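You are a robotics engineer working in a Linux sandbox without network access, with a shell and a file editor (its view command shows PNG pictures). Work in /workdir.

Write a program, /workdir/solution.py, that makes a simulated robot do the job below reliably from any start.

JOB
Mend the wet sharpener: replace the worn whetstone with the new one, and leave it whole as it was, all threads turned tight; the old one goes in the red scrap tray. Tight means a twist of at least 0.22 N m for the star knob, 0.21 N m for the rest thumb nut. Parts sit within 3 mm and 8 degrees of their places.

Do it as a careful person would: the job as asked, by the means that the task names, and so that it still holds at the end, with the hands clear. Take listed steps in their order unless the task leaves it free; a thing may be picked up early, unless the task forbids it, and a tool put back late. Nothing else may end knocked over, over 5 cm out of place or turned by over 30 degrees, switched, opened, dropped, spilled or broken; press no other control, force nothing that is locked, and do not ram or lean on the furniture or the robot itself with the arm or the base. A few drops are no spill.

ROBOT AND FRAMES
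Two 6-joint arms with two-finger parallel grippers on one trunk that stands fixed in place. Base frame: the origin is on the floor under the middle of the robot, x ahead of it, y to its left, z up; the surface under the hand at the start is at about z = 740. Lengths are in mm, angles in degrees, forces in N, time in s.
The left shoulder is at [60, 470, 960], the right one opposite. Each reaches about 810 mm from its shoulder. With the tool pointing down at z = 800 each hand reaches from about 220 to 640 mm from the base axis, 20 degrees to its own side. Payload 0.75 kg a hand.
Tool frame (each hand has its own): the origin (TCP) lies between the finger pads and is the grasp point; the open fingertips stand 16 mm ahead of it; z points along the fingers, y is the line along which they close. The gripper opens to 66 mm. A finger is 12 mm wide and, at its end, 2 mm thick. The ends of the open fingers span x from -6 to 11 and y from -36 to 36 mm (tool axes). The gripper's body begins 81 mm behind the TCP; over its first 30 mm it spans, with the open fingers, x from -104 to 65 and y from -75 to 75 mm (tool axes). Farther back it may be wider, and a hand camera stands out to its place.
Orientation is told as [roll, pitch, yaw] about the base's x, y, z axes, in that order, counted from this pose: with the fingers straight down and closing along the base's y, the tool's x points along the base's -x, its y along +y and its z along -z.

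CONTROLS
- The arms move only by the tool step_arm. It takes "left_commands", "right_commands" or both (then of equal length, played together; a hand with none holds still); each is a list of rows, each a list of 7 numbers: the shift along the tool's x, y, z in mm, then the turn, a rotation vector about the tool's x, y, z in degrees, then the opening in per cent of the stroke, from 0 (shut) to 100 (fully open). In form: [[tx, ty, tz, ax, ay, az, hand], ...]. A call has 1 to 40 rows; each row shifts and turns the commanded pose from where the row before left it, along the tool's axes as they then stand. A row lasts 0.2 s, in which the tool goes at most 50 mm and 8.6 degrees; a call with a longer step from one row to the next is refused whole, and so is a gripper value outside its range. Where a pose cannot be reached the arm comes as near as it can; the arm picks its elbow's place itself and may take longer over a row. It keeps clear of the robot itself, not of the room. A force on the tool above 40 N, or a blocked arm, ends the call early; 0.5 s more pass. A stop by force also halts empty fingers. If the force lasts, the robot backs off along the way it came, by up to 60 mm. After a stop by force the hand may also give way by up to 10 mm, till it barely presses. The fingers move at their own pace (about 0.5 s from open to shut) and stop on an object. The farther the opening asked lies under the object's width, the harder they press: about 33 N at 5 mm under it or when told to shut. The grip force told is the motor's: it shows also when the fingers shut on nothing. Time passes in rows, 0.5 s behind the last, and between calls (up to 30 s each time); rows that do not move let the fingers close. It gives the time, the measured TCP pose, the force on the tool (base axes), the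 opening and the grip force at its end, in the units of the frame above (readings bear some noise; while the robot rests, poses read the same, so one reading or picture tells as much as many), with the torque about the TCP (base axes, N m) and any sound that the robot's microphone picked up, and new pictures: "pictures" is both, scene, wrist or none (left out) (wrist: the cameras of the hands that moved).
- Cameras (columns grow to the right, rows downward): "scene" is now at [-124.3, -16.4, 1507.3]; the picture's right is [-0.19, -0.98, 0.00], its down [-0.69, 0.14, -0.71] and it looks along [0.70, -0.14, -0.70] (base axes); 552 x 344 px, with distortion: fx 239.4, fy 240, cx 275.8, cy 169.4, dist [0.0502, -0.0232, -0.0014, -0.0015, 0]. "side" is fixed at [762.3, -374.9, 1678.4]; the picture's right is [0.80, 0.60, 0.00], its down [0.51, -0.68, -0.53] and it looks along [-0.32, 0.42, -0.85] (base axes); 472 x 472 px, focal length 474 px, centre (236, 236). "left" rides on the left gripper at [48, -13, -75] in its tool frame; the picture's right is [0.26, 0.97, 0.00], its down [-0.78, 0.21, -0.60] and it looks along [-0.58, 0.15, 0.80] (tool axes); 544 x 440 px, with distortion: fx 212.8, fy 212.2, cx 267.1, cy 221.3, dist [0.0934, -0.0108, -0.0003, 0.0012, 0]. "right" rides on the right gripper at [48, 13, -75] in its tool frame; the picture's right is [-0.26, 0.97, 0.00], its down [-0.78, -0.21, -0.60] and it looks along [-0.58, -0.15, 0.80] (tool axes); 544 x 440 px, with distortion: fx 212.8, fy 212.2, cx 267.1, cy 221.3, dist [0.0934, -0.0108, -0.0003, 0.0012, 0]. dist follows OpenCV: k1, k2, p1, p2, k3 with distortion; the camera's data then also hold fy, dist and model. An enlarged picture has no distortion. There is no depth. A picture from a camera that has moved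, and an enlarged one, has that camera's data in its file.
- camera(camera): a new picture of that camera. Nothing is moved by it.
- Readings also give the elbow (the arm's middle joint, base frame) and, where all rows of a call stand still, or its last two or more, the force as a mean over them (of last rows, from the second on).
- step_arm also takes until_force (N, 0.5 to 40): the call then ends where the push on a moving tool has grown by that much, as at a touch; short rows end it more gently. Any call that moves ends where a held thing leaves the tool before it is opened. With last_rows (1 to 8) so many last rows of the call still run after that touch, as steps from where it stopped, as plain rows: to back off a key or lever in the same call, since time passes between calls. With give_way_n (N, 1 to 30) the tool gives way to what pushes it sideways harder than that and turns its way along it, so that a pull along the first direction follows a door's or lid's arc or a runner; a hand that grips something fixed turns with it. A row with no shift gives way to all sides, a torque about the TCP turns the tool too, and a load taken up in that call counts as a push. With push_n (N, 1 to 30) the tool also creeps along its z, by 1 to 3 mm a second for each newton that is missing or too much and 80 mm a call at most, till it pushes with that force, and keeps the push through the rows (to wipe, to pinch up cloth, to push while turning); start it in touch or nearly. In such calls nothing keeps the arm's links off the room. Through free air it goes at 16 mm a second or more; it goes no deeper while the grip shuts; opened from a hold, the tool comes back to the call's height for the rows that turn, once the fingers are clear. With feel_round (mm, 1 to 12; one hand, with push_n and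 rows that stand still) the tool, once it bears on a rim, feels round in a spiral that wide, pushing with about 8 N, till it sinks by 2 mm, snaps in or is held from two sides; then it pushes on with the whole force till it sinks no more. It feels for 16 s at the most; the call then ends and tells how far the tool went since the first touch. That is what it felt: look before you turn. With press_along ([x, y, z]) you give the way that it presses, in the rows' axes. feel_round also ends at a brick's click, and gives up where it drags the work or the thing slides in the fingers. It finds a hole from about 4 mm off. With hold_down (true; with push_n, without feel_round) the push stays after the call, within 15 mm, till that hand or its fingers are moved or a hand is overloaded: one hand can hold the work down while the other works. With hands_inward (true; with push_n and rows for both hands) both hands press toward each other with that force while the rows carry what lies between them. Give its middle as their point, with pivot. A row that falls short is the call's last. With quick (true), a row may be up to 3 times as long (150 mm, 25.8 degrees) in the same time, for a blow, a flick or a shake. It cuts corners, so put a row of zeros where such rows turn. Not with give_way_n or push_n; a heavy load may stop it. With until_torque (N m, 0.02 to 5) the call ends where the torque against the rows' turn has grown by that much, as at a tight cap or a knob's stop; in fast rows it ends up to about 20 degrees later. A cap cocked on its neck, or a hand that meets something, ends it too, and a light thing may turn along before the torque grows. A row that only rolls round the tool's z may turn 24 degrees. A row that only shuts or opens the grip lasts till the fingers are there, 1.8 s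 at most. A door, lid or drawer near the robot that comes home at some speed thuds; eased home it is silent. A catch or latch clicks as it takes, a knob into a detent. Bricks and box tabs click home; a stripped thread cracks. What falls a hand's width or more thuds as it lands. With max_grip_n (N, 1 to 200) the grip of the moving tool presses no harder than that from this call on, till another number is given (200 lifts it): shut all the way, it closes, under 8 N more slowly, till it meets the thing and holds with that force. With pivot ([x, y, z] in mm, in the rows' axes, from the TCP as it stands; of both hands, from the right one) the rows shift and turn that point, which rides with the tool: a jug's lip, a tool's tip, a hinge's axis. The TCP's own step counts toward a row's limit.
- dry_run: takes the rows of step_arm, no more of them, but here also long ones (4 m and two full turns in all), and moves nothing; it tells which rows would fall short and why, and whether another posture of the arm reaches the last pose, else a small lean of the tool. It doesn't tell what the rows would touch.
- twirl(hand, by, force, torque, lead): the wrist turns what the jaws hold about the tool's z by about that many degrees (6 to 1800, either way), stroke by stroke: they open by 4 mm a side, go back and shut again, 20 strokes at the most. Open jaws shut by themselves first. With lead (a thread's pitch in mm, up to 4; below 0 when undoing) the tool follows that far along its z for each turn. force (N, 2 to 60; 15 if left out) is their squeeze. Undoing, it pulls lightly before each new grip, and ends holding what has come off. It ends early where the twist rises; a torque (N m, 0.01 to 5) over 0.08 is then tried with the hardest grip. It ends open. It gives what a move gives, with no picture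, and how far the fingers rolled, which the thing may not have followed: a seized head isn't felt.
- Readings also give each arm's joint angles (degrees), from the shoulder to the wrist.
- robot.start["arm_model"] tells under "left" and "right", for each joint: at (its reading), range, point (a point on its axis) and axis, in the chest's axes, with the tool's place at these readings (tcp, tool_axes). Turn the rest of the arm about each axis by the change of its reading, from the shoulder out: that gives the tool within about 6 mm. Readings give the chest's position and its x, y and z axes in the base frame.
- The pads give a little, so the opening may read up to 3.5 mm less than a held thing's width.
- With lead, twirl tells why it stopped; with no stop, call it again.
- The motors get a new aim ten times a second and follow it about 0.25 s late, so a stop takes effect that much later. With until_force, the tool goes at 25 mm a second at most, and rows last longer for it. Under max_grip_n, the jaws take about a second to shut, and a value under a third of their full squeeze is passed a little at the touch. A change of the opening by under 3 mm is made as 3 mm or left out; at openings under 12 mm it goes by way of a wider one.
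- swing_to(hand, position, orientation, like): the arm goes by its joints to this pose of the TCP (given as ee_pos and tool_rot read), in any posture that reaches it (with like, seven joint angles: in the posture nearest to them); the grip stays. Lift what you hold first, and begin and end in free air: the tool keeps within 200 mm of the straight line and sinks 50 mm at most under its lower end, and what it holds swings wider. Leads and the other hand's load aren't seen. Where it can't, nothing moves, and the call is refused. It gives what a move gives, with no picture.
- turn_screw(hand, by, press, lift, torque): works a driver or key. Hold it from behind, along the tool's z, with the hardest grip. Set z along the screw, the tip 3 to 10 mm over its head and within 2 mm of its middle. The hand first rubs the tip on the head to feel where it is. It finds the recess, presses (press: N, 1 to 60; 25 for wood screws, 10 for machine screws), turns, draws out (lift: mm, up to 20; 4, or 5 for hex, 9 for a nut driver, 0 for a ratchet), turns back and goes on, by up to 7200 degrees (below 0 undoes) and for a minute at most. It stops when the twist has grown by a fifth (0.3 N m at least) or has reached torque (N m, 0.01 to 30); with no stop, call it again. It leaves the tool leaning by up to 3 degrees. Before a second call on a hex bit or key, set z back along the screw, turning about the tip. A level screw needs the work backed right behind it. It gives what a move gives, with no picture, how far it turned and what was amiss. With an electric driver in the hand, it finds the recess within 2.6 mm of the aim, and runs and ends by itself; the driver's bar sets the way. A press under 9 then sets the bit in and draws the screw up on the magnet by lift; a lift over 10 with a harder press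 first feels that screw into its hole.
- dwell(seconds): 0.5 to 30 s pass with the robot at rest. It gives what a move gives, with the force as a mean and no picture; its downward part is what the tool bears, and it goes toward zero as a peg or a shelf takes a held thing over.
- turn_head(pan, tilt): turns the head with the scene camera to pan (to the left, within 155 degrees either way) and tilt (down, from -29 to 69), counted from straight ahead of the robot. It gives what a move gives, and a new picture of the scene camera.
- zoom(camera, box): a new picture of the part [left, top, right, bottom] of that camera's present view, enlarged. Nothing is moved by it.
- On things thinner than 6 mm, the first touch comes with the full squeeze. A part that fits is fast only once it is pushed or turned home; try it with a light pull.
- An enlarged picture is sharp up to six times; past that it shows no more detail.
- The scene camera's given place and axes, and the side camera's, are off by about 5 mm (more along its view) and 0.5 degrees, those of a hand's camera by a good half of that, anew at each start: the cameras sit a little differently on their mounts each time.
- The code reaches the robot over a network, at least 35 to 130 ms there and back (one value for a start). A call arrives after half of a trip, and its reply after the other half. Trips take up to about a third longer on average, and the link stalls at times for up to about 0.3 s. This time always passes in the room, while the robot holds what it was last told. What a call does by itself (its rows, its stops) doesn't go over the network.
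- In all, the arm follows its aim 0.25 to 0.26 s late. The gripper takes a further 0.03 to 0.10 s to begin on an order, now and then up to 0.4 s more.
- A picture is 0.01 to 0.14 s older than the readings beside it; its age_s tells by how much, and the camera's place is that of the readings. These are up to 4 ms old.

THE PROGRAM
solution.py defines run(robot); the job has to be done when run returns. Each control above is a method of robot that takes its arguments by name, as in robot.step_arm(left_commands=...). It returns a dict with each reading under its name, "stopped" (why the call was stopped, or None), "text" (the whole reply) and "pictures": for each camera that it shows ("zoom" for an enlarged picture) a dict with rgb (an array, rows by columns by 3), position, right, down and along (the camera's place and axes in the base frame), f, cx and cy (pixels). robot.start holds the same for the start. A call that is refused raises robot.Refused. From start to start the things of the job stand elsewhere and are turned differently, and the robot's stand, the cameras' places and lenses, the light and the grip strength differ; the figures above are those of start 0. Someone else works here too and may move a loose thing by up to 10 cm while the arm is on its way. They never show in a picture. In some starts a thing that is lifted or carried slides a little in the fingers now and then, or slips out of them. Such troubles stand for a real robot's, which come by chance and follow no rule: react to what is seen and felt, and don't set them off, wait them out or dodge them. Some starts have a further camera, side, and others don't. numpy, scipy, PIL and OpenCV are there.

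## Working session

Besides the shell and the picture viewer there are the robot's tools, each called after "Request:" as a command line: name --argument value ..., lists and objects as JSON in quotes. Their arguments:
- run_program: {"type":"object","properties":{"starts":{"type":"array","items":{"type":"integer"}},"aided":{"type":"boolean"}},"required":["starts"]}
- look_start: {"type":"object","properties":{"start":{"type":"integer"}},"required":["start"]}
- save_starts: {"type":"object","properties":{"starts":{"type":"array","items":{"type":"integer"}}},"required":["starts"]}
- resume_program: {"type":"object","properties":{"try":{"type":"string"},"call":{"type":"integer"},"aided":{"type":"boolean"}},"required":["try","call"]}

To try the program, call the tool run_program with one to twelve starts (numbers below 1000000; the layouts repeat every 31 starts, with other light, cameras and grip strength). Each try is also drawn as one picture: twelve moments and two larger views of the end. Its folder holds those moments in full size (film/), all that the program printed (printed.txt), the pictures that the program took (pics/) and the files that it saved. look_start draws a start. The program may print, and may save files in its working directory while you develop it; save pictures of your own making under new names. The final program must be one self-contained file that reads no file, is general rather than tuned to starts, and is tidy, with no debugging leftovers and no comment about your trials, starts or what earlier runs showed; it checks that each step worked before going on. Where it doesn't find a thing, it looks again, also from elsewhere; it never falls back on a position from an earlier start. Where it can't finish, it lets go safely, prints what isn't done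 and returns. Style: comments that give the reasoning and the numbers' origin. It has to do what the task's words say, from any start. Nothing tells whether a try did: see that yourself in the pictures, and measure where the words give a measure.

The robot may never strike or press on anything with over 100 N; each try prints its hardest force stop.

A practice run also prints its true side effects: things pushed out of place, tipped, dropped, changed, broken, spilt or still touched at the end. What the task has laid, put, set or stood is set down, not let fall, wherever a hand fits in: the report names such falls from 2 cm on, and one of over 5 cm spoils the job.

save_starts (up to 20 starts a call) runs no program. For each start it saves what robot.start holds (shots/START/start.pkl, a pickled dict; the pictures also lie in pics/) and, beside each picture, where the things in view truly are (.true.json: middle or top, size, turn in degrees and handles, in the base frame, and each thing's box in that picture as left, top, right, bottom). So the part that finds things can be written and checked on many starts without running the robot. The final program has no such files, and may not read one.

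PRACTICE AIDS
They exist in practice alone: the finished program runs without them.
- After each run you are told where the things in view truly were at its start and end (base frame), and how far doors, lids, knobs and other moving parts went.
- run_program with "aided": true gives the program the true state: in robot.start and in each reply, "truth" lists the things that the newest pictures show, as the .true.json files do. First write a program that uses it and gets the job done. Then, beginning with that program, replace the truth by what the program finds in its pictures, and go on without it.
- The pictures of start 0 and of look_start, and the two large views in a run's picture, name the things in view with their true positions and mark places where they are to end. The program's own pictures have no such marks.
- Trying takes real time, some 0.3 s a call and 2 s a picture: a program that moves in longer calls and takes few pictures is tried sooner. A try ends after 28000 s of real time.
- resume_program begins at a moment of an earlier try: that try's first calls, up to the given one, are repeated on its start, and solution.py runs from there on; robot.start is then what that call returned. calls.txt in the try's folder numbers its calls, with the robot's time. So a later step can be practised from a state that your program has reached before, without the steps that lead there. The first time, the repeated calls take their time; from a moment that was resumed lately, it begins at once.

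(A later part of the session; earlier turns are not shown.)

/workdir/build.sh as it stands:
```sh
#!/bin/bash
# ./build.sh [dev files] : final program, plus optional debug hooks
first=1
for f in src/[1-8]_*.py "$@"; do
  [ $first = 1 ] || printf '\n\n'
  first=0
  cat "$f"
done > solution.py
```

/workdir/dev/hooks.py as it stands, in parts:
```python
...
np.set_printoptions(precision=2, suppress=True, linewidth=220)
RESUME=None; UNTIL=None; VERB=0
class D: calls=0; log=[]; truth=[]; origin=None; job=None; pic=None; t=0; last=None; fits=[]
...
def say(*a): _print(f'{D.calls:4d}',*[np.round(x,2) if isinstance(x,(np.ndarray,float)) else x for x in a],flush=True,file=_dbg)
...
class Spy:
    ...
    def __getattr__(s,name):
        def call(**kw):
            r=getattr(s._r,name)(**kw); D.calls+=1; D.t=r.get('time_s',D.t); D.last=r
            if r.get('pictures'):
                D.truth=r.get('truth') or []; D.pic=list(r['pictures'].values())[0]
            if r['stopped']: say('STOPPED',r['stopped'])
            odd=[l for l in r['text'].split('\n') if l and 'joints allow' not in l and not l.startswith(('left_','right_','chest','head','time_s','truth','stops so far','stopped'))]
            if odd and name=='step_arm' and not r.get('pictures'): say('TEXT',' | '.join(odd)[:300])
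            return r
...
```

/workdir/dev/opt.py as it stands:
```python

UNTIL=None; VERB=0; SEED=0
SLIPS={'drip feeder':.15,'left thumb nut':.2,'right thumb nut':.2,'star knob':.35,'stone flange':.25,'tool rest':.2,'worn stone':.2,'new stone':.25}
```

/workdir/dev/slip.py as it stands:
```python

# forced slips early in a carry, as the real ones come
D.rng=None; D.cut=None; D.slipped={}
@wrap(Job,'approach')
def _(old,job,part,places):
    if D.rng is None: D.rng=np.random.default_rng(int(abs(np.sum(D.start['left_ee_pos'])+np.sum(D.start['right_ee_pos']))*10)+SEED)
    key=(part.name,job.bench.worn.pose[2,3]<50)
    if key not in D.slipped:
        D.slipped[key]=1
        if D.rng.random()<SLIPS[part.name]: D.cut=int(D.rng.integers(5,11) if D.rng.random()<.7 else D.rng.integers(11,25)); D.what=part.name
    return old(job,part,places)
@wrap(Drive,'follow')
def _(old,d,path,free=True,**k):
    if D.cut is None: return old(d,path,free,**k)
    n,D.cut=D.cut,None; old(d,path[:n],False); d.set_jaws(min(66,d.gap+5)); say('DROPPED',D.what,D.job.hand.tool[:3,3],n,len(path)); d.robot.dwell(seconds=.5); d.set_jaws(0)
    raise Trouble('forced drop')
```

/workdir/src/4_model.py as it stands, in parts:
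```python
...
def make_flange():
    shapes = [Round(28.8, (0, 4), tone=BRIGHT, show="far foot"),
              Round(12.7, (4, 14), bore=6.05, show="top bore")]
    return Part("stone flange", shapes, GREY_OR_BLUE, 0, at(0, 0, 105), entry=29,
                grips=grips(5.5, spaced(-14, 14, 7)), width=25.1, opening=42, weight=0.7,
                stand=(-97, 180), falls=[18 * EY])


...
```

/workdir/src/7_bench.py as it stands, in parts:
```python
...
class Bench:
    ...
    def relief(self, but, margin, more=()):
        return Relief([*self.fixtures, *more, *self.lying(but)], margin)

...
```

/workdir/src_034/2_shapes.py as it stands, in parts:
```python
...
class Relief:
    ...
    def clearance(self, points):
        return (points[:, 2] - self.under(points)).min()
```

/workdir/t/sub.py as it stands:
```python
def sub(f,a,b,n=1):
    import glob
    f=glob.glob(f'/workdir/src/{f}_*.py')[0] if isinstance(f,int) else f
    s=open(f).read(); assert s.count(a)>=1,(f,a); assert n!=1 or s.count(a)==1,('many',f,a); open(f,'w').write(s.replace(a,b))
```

```bash
cd /workdir; export OMP_NUM_THREADS=1; grep -n "class Relief" -A42 src/2_shapes.py; sed -i 's/stand=(-97, 180), falls/stand=(-96, 184), falls/' src/4_model.py; ./build.sh; (timeout 500 python3 t/clear.py "ALL[:6]" > v/c1.txt &  timeout 500 python3 t/clear.py "ALL[6:]" > v/c2.txt; wait); cat v/c1.txt v/c2.txt
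```

```text
220:class Relief:
221-    """A map of how high things stand on and round the board. The hands always come straight
222-    from above, so a hand that clears this map also has a free way there and back."""
223-
224-    CELL = 2.0
225-    X, Y = spaced(-300, 400, CELL), spaced(-640, 640, CELL)
226-
227-    def __init__(self, bodies, margin):
228-        """Everything counts as wider by the margin."""
229-        maps = [self.chart(tuple(b.shapes), *b.pose[:3, 3], heading(b.pose[:, 0])) for b in bodies]
230-        size = 2 * int(round(margin / self.CELL)) + 1
231-        disc = cv2.getStructuringElement(cv2.MORPH_ELLIPSE, (size, size))
232-        self.heights = cv2.dilate(np.max(maps, 0), disc)
233-
234-    @staticmethod
235-    @lru_cache(32)
236-    def chart(shapes, x, y, z, yaw):
237-        local = apply(inverse(at(x, y, 0, yaw)), lattice(Relief.X, Relief.Y, [0]))
238-        tops = [np.where(shape.covers(local), shape.top + z, TABLE) for shape in shapes]
239-        return np.float32(np.max(tops, 0)).reshape(len(Relief.X), len(Relief.Y))
240-
241-    def under(self, points):
242-        cells = np.rint((points[:, :2] - (self.X[0], self.Y[0])) / self.CELL).astype(int)
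243-        return self.heights[tuple(np.clip(cells, 0, np.subtract(self.heights.shape, 1)).T)]
244-
245-    def clearance(self, points):
246-        return (points[:, 2] - self.under(points)).min()
(415, 50) feede l [-102, 362]90 16/48 16/85 | nut l [-98, 270] 16/90 10/32 | nut r [-98, -232] 16/90 16/27 | rest l [-45, 275]0 10/80 16/35 | knob l [100, 80] 16/109 16/69 | flang l [-96, 184] 16/72 10/28 | stone r [70, -276] 16/22 10/55 | 
       | stone l  16/67 16/22 | flang l  10/28 16/70 | knob l  16/69 16/110 | rest l  16/34 10/79 | nut r  16/27 16/89 | nut l  8/30 16/89 | feede l  16/85 16/47
(465, -100) feede r [-102, -362]-90 16/48 16/63 | nut r [-98, -270] 16/79 16/43 | nut r [-98, -232] 16/90 8/28 | rest r [-49, -275]0 10/80 8/35 | knob r [100, -80] 16/109 12/67 | flang r [-96, -184] 16/72 6/27 | stone r [70, -273] 16/22 12/55 | 
       | stone l  16/71 16/15 | flang r  8/28 16/72 | knob r  12/67 16/108 | rest r  10/34 10/79 | nut r  8/27 16/89 | nut r  16/44 16/78 | feede r  16/63 16/48
(415, 0) feede r [-102, -362]-90 16/18 16/24 | nut l [-98, 270] 16/90 16/71 | nut r [-98, -232] 16/90 10/28 | rest l [-45, 275]0 10/80 16/74 | knob l [100, 80] 16/92 16/75 | flang l [-96, 184] 16/67 12/12 | stone r [69, -275] 16/22 12/54 | 
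       | stone l  16/67 16/22 | flang l  12/13 16/67 | knob l  16/76 16/93 | rest l  16/91 10/81 | nut r  8/27 16/91 | nut l  16/90 16/91 | feede r  16/24 16/18
(415, 100) feede l [-102, 362]90 16/66 16/102 | nut l [-98, 270] 16/90 14/31 | nut l [-98, 232] 16/90 10/27 | rest l [-45, 275]0 10/80 16/33 | knob l [100, 80] 16/110 10/58 | flang l [-96, 184] 16/72 8/28 | stone r [70, -276] 16/22 12/56 | 
       | stone l  16/67 16/22 | flang l  10/28 16/72 | knob l  12/59 16/111 | rest l  16/34 10/80 | nut l  10/27 16/91 | nut l  12/30 16/90 | feede l  16/103 16/66
(415, -150) feede r [-102, -362]-90 16/84 16/99 | nut r [-98, -270] 16/90 10/29 | nut r [-98, -232] 16/90 12/27 | rest r [-45, -275]0 10/80 0/35 | knob r [100, -80] 16/110 10/59 | flang r [-96, -184] 16/72 4/27 | stone r [66, -275] 16/22 12/56 | 
       | stone l  16/71 16/15 s604 | flang r  8/28 16/72 | knob r  12/59 16/110 | (tool rest: relay) | (tool rest: relay) | FAIL tool rest | nut r  10/27 16/90 | nut r  10/30 16/90 | feede r  16/99 16/84
(465, -150) feede r [-102, -362]-90 16/66 16/81 | nut r [-98, -270] 16/90 10/31 | nut r [-98, -232] 16/90 12/28 | rest r [-49, -275]0 10/80 10/35 | knob r [100, -80] 16/110 12/60 | flang r [-96, -184] 16/72 4/29 | stone r [71, -276] 16/22 12/54 | 
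       | (new stone: relay) | stone l [-66, 240] 16/78 16/25 | stone r  8/9 16/22 | flang r  8/28 16/71 | knob r  10/59 16/110 | rest r  12/34 8/79 | nut r  10/27 16/89 | nut r  10/30 16/90 | feede r  16/81 16/67
(365, 50) feede l [-102, 362]90 16/48 16/85 | nut l [-98, 270] 16/90 10/32 | nut r [-98, -232] 16/90 16/27 | rest l [-45, 275]0 10/80 16/35 | knob l [100, 80] 16/110 12/60 | flang l [-96, 184] 16/72 10/28 | stone r [70, -276] 14/22 10/55 | 
       | stone l  16/67 16/22 | flang l  10/28 16/70 | knob l  10/59 16/110 | rest l  16/34 10/79 | nut r  16/27 16/89 | nut l  8/30 16/89 | feede l  16/85 16/47
(465, -50) feede r [-102, -362]-90 16/18 16/25 | nut l [-98, 270] 16/90 16/69 | nut r [-98, -232] 16/90 10/28 | rest r [-49, -275]0 10/80 8/35 | knob r [100, -80] 16/92 12/66 | flang r [-96, -184] 16/67 10/12 | stone r [70, -273] 16/22 12/55 | 
       | stone l  16/78 16/22 | flang r  12/44 16/67 | knob r  12/66 16/92 | rest r  10/34 10/79 | nut r  10/27 16/89 | nut l  16/90 16/90 | feede r  16/24 16/18
(365, -100) feede r [-102, -362]90 16/120 16/81 | nut l [-98, 270] 16/90 16/91 | nut r [-98, -232] 16/90 10/28 | rest r [-49, -275]0 10/80 8/34 | knob r [100, -80] 16/110 10/58 | flang r [-96, -184] 16/72 4/27 | stone r [69, -275] 16/22 12/54 | 
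       | stone l  16/67 16/22 | flang r  8/28 16/72 | knob r  12/59 16/111 | rest r  8/34 10/81 | nut r  8/27 16/91 | nut l  16/90 16/91 | feede r  16/79 16/121
(365, -50) feede r [-102, -362]-90 16/48 16/62 | nut l [-98, 270] 16/90 16/103 | nut r [-98, -232] 16/90 10/27 | rest r [-49, -275]0 10/80 8/33 | knob r [100, -80] 16/110 10/58 | flang r [-96, -184] 16/72 4/28 | stone r [70, -276] 16/22 12/56 | 
       | stone l  16/67 14/22 | flang r  10/5 16/72 | knob r  10/59 16/111 | rest r  10/34 10/80 | nut r  10/27 16/91 | nut l  16/102 16/90 | feede r  16/63 16/48
(415, -100) feede r [-102, -362]-90 16/66 16/82 | nut r [-98, -270] 16/90 10/29 | nut r [-98, -232] 16/90 12/27 | rest r [-45, -275]0 10/80 0/35 | knob r [100, -80] 16/110 10/59 | flang r [-96, -184] 16/72 4/27 | stone r [66, -275] 16/22 12/56 | 
       | stone l  16/78 16/21 | flang r  8/28 16/72 | knob r  12/59 16/110 | (tool rest: relay) | (tool rest: relay) | FAIL tool rest | nut r  10/27 16/90 | nut r  10/30 16/90 | feede r  16/81 16/67
```

```bash
cd /workdir; export OMP_NUM_THREADS=1; cat t/sub.py; python3 - <<'E'
import sys; sys.path.insert(0,'t')
from sub import sub
sub(6,"""        tight, roomy = (relief.clearance(points) < 0 for relief in reliefs)
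        if tight or np""","""        blocked, *near = (relief.clearance(points) < 0 for relief in reliefs)
        if blocked or np""")
sub(6,"3 * roomy + cramped","3 * sum(near) + cramped")
sub(8,"""        held = self.hand and self.hand.held
        return [self.bench.relief(part, margin) for margin in (0 if held else 2, 9)]""","""        \"\"\"The map that the hand must clear, and two with wider margins that it had better.\"\"\"
        held = self.hand and self.hand.held
        return [self.bench.relief(part, margin) for margin in (0 if held else 2, 4, 9)]""")
sub(4,"stand=(-45, 275)","stand=(-48, 275)")
E
./build.sh; (timeout 500 python3 t/clear.py "ALL[:6]" > v/c1.txt &  timeout 500 python3 t/clear.py "ALL[6:]" > v/c2.txt; wait); cat v/c1.txt v/c2.txt
```

```text
def sub(f,a,b,n=1):
    import glob
    f=glob.glob(f'/workdir/src/{f}_*.py')[0] if isinstance(f,int) else f
    s=open(f).read(); assert s.count(a)>=1,(f,a); assert n!=1 or s.count(a)==1,('many',f,a); open(f,'w').write(s.replace(a,b))
(415, 50) feede l [-102, 362]90 16/48 16/85 | nut l [-98, 270] 16/90 10/32 | nut r [-98, -232] 16/90 16/27 | rest l [-48, 275]0 10/80 16/35 | knob l [100, 80] 16/109 16/69 | flang l [-96, 184] 16/72 10/28 | stone r [70, -276] 16/22 10/55 | 
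       | stone l  16/67 16/22 | flang l  10/28 16/70 | knob l  16/69 16/110 | rest l  16/34 10/79 | nut r  16/27 16/89 | nut l  8/30 16/89 | feede l  16/85 16/47
(465, -100) feede r [-102, -362]-90 16/48 16/63 | nut r [-98, -270] 16/79 16/43 | nut r [-98, -232] 16/90 8/28 | rest r [-48, -275]0 10/80 8/35 | knob r [100, -80] 16/109 12/67 | flang r [-96, -184] 16/72 6/27 | stone r [70, -273] 16/22 12/55 | 
       | stone l  16/71 16/15 | flang r  8/28 16/72 | knob r  12/67 16/108 | rest r  10/34 10/79 | nut r  8/27 16/89 | nut r  16/44 16/78 | feede r  16/63 16/48
(415, 0) feede r [-102, -362]-90 16/18 16/24 | nut l [-98, 270] 16/90 16/71 | nut r [-98, -232] 16/90 10/28 | rest r [-48, -275]0 10/80 8/34 | knob r [100, -80] 16/92 14/66 | flang r [-96, -184] 16/67 10/12 | stone r [69, -275] 16/22 12/54 | 
       | stone l  16/67 16/22 | flang r  10/44 16/67 | knob r  12/66 16/93 | rest r  8/34 10/81 | nut r  8/27 16/91 | nut l  16/90 16/91 | feede r  16/24 16/18
(415, 100) feede l [-102, 362]90 16/66 16/102 | nut l [-98, 270] 16/90 14/31 | nut l [-98, 232] 16/90 10/27 | rest l [-48, 275]0 10/80 16/33 | knob l [100, 80] 16/110 10/58 | flang l [-96, 184] 16/72 8/28 | stone r [70, -276] 16/22 12/56 | 
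       | stone l  16/67 16/22 | flang l  10/28 16/72 | knob l  12/59 16/111 | rest l  16/34 10/80 | nut l  10/27 16/91 | nut l  12/30 16/90 | feede l  16/103 16/66
(415, -150) feede r [-102, -362]-90 16/84 16/99 | nut r [-98, -270] 16/90 10/29 | nut r [-98, -232] 16/90 12/27 | rest r [-48, -275]0 10/80 4/35 | knob r [100, -80] 16/110 10/59 | flang r [-96, -184] 16/72 4/27 | stone r [66, -275] 16/22 12/56 | 
       | stone l  16/71 16/15 s604 | flang r  8/28 16/72 | knob r  12/59 16/110 | rest r  4/34 10/80 | nut r  10/27 16/90 | nut r  10/30 16/91 | feede r  16/99 16/83
(465, -150) feede r [-102, -362]-90 16/66 16/82 | nut r [-98, -270] 16/90 12/30 | nut r [-98, -232] 16/90 10/27 | rest r [-48, -275]0 10/80 8/35 | knob r [100, -80] 16/110 10/60 | flang r [-96, -184] 16/72 8/27 | stone r [70, -274] 16/22 12/55 | 
       | (new stone: relay) | stone l [-66, 240] 16/78 16/24 | stone r  8/9 16/22 | flang r  8/28 16/72 | knob r  12/59 16/110 | rest r  8/34 8/79 | nut r  10/27 16/90 | nut r  10/30 16/90 | feede r  16/81 16/66
(365, 50) feede l [-102, 362]90 16/48 16/85 | nut l [-98, 270] 16/90 10/32 | nut r [-98, -232] 16/90 16/27 | rest l [-48, 275]0 10/80 16/35 | knob l [100, 80] 16/110 12/60 | flang l [-96, 184] 16/72 10/28 | stone r [70, -276] 14/22 10/55 | 
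       | stone l  16/67 16/22 | flang l  10/28 16/70 | knob l  10/59 16/110 | rest l  16/34 10/79 | nut r  16/27 16/89 | nut l  8/30 16/89 | feede l  16/85 16/47
(465, -50) feede r [-102, -362]-90 16/18 16/25 | nut l [-98, 270] 16/90 16/69 | nut r [-98, -232] 16/90 10/28 | rest r [-48, -275]0 10/80 8/35 | knob r [100, -80] 16/92 12/66 | flang r [-96, -184] 16/67 10/12 | stone r [70, -273] 16/22 12/55 | 
       | stone l  16/78 16/22 | flang r  12/44 16/67 | knob r  12/66 16/92 | rest r  10/34 10/79 | nut r  10/27 16/89 | nut l  16/90 16/90 | feede r  16/24 16/18
(365, -100) feede r [-102, -362]90 16/120 16/81 | nut l [-98, 270] 16/90 16/91 | nut r [-98, -232] 16/90 10/28 | rest r [-48, -275]0 10/80 8/34 | knob r [100, -80] 16/110 10/58 | flang r [-96, -184] 16/72 4/27 | stone r [69, -275] 16/22 12/54 | 
       | stone l  16/67 16/22 | flang r  8/28 16/72 | knob r  12/59 16/111 | rest r  8/34 10/81 | nut r  8/27 16/91 | nut l  16/90 16/91 | feede r  16/79 16/121
(365, -50) feede r [-102, -362]-90 16/48 16/62 | nut l [-98, 270] 16/90 16/103 | nut r [-98, -232] 16/90 10/27 | rest r [-48, -275]0 10/80 8/33 | knob r [100, -80] 16/110 10/58 | flang r [-96, -184] 16/72 4/28 | stone r [70, -276] 16/22 12/56 | 
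       | stone l  16/67 14/22 | flang r  12/5 16/72 | knob r  10/59 16/111 | rest r  8/34 10/80 | nut r  10/27 16/91 | nut l  16/102 16/90 | feede r  16/63 16/48
(415, -100) feede r [-102, -362]-90 16/66 16/82 | nut r [-98, -270] 16/90 10/29 | nut r [-98, -232] 16/90 12/27 | rest r [-48, -275]0 10/80 4/35 | knob r [100, -80] 16/110 10/59 | flang r [-96, -184] 16/72 4/27 | stone r [66, -275] 16/22 12/56 | 
       | stone l  16/78 16/21 | flang r  8/28 16/72 | knob r  12/59 16/110 | rest r  4/34 10/80 | nut r  10/27 16/90 | nut r  10/30 16/91 | feede r  16/81 16/66
```

```bash
cd /workdir; export OMP_NUM_THREADS=1; python3 - <<'E'
import sys; sys.path.insert(0,'t')
from sub import sub
sub('/workdir/dev/hooks.py',"""        def call(**kw):
""","""        def call(**kw):
            if _time.time()-D.t0>WALL: say('WALL CAP'); raise Halt
""")
sub('/workdir/dev/hooks.py',"RESUME=None; UNTIL=None; VERB=0","RESUME=None; UNTIL=None; VERB=0; WALL=4200")
E
cat dev/watch.py; grep -h "^END" runs/033_*/printed.txt runs/032_*/printed.txt; ./build.sh dev/hooks.py dev/watch.py dev/slip.py dev/opt.py; python3 -c "import solution"
```

```text
@wrap(Job,'plan')
def _(old,job,part,places):
    t=_time.process_time(); c=old(job,part,places)
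    if toppled(part.pose) or c is None or _time.process_time()-t>3: say('  plan',part.name,'cpu',round(_time.process_time()-t),'lie',part.pose[2,:3],c and (c[0].drive.side,(part.pose@c[1])[:3,2],c[1][:3,2]))
    return c
@wrap(Bench,'candidates')
def _(old,b,view,part,centre,span,*a,**k):
    t=_time.process_time(); f=old(b,view,part,centre,span,*a,**k); seen=[]
    for pose,m in f:
        if len(seen)<3 and not any(abs(pose[2,2]-p[2,2])<.3 and length((pose-p)[:3,3])<6 for p,_ in seen): seen.append((pose,m))
    if part.name not in('scrap tray','new stone') or part.pose is None or span[0]<100: say('  cands',part.name,'cpu',round(_time.process_time()-t),[(round(merit(s)),round(float(s[1].share),2),s[0][:3,3].round().tolist(),round(np.degrees(np.arccos(np.clip(s[0][2,2],-1,1))))) for s in seen],'TRUE',[((np.array(t['centre'])-D.origin).round().tolist(),t['tilt']) for t in D.truth if t['name']==NAMES[part.name] and 'centre' in t])
    return f
```

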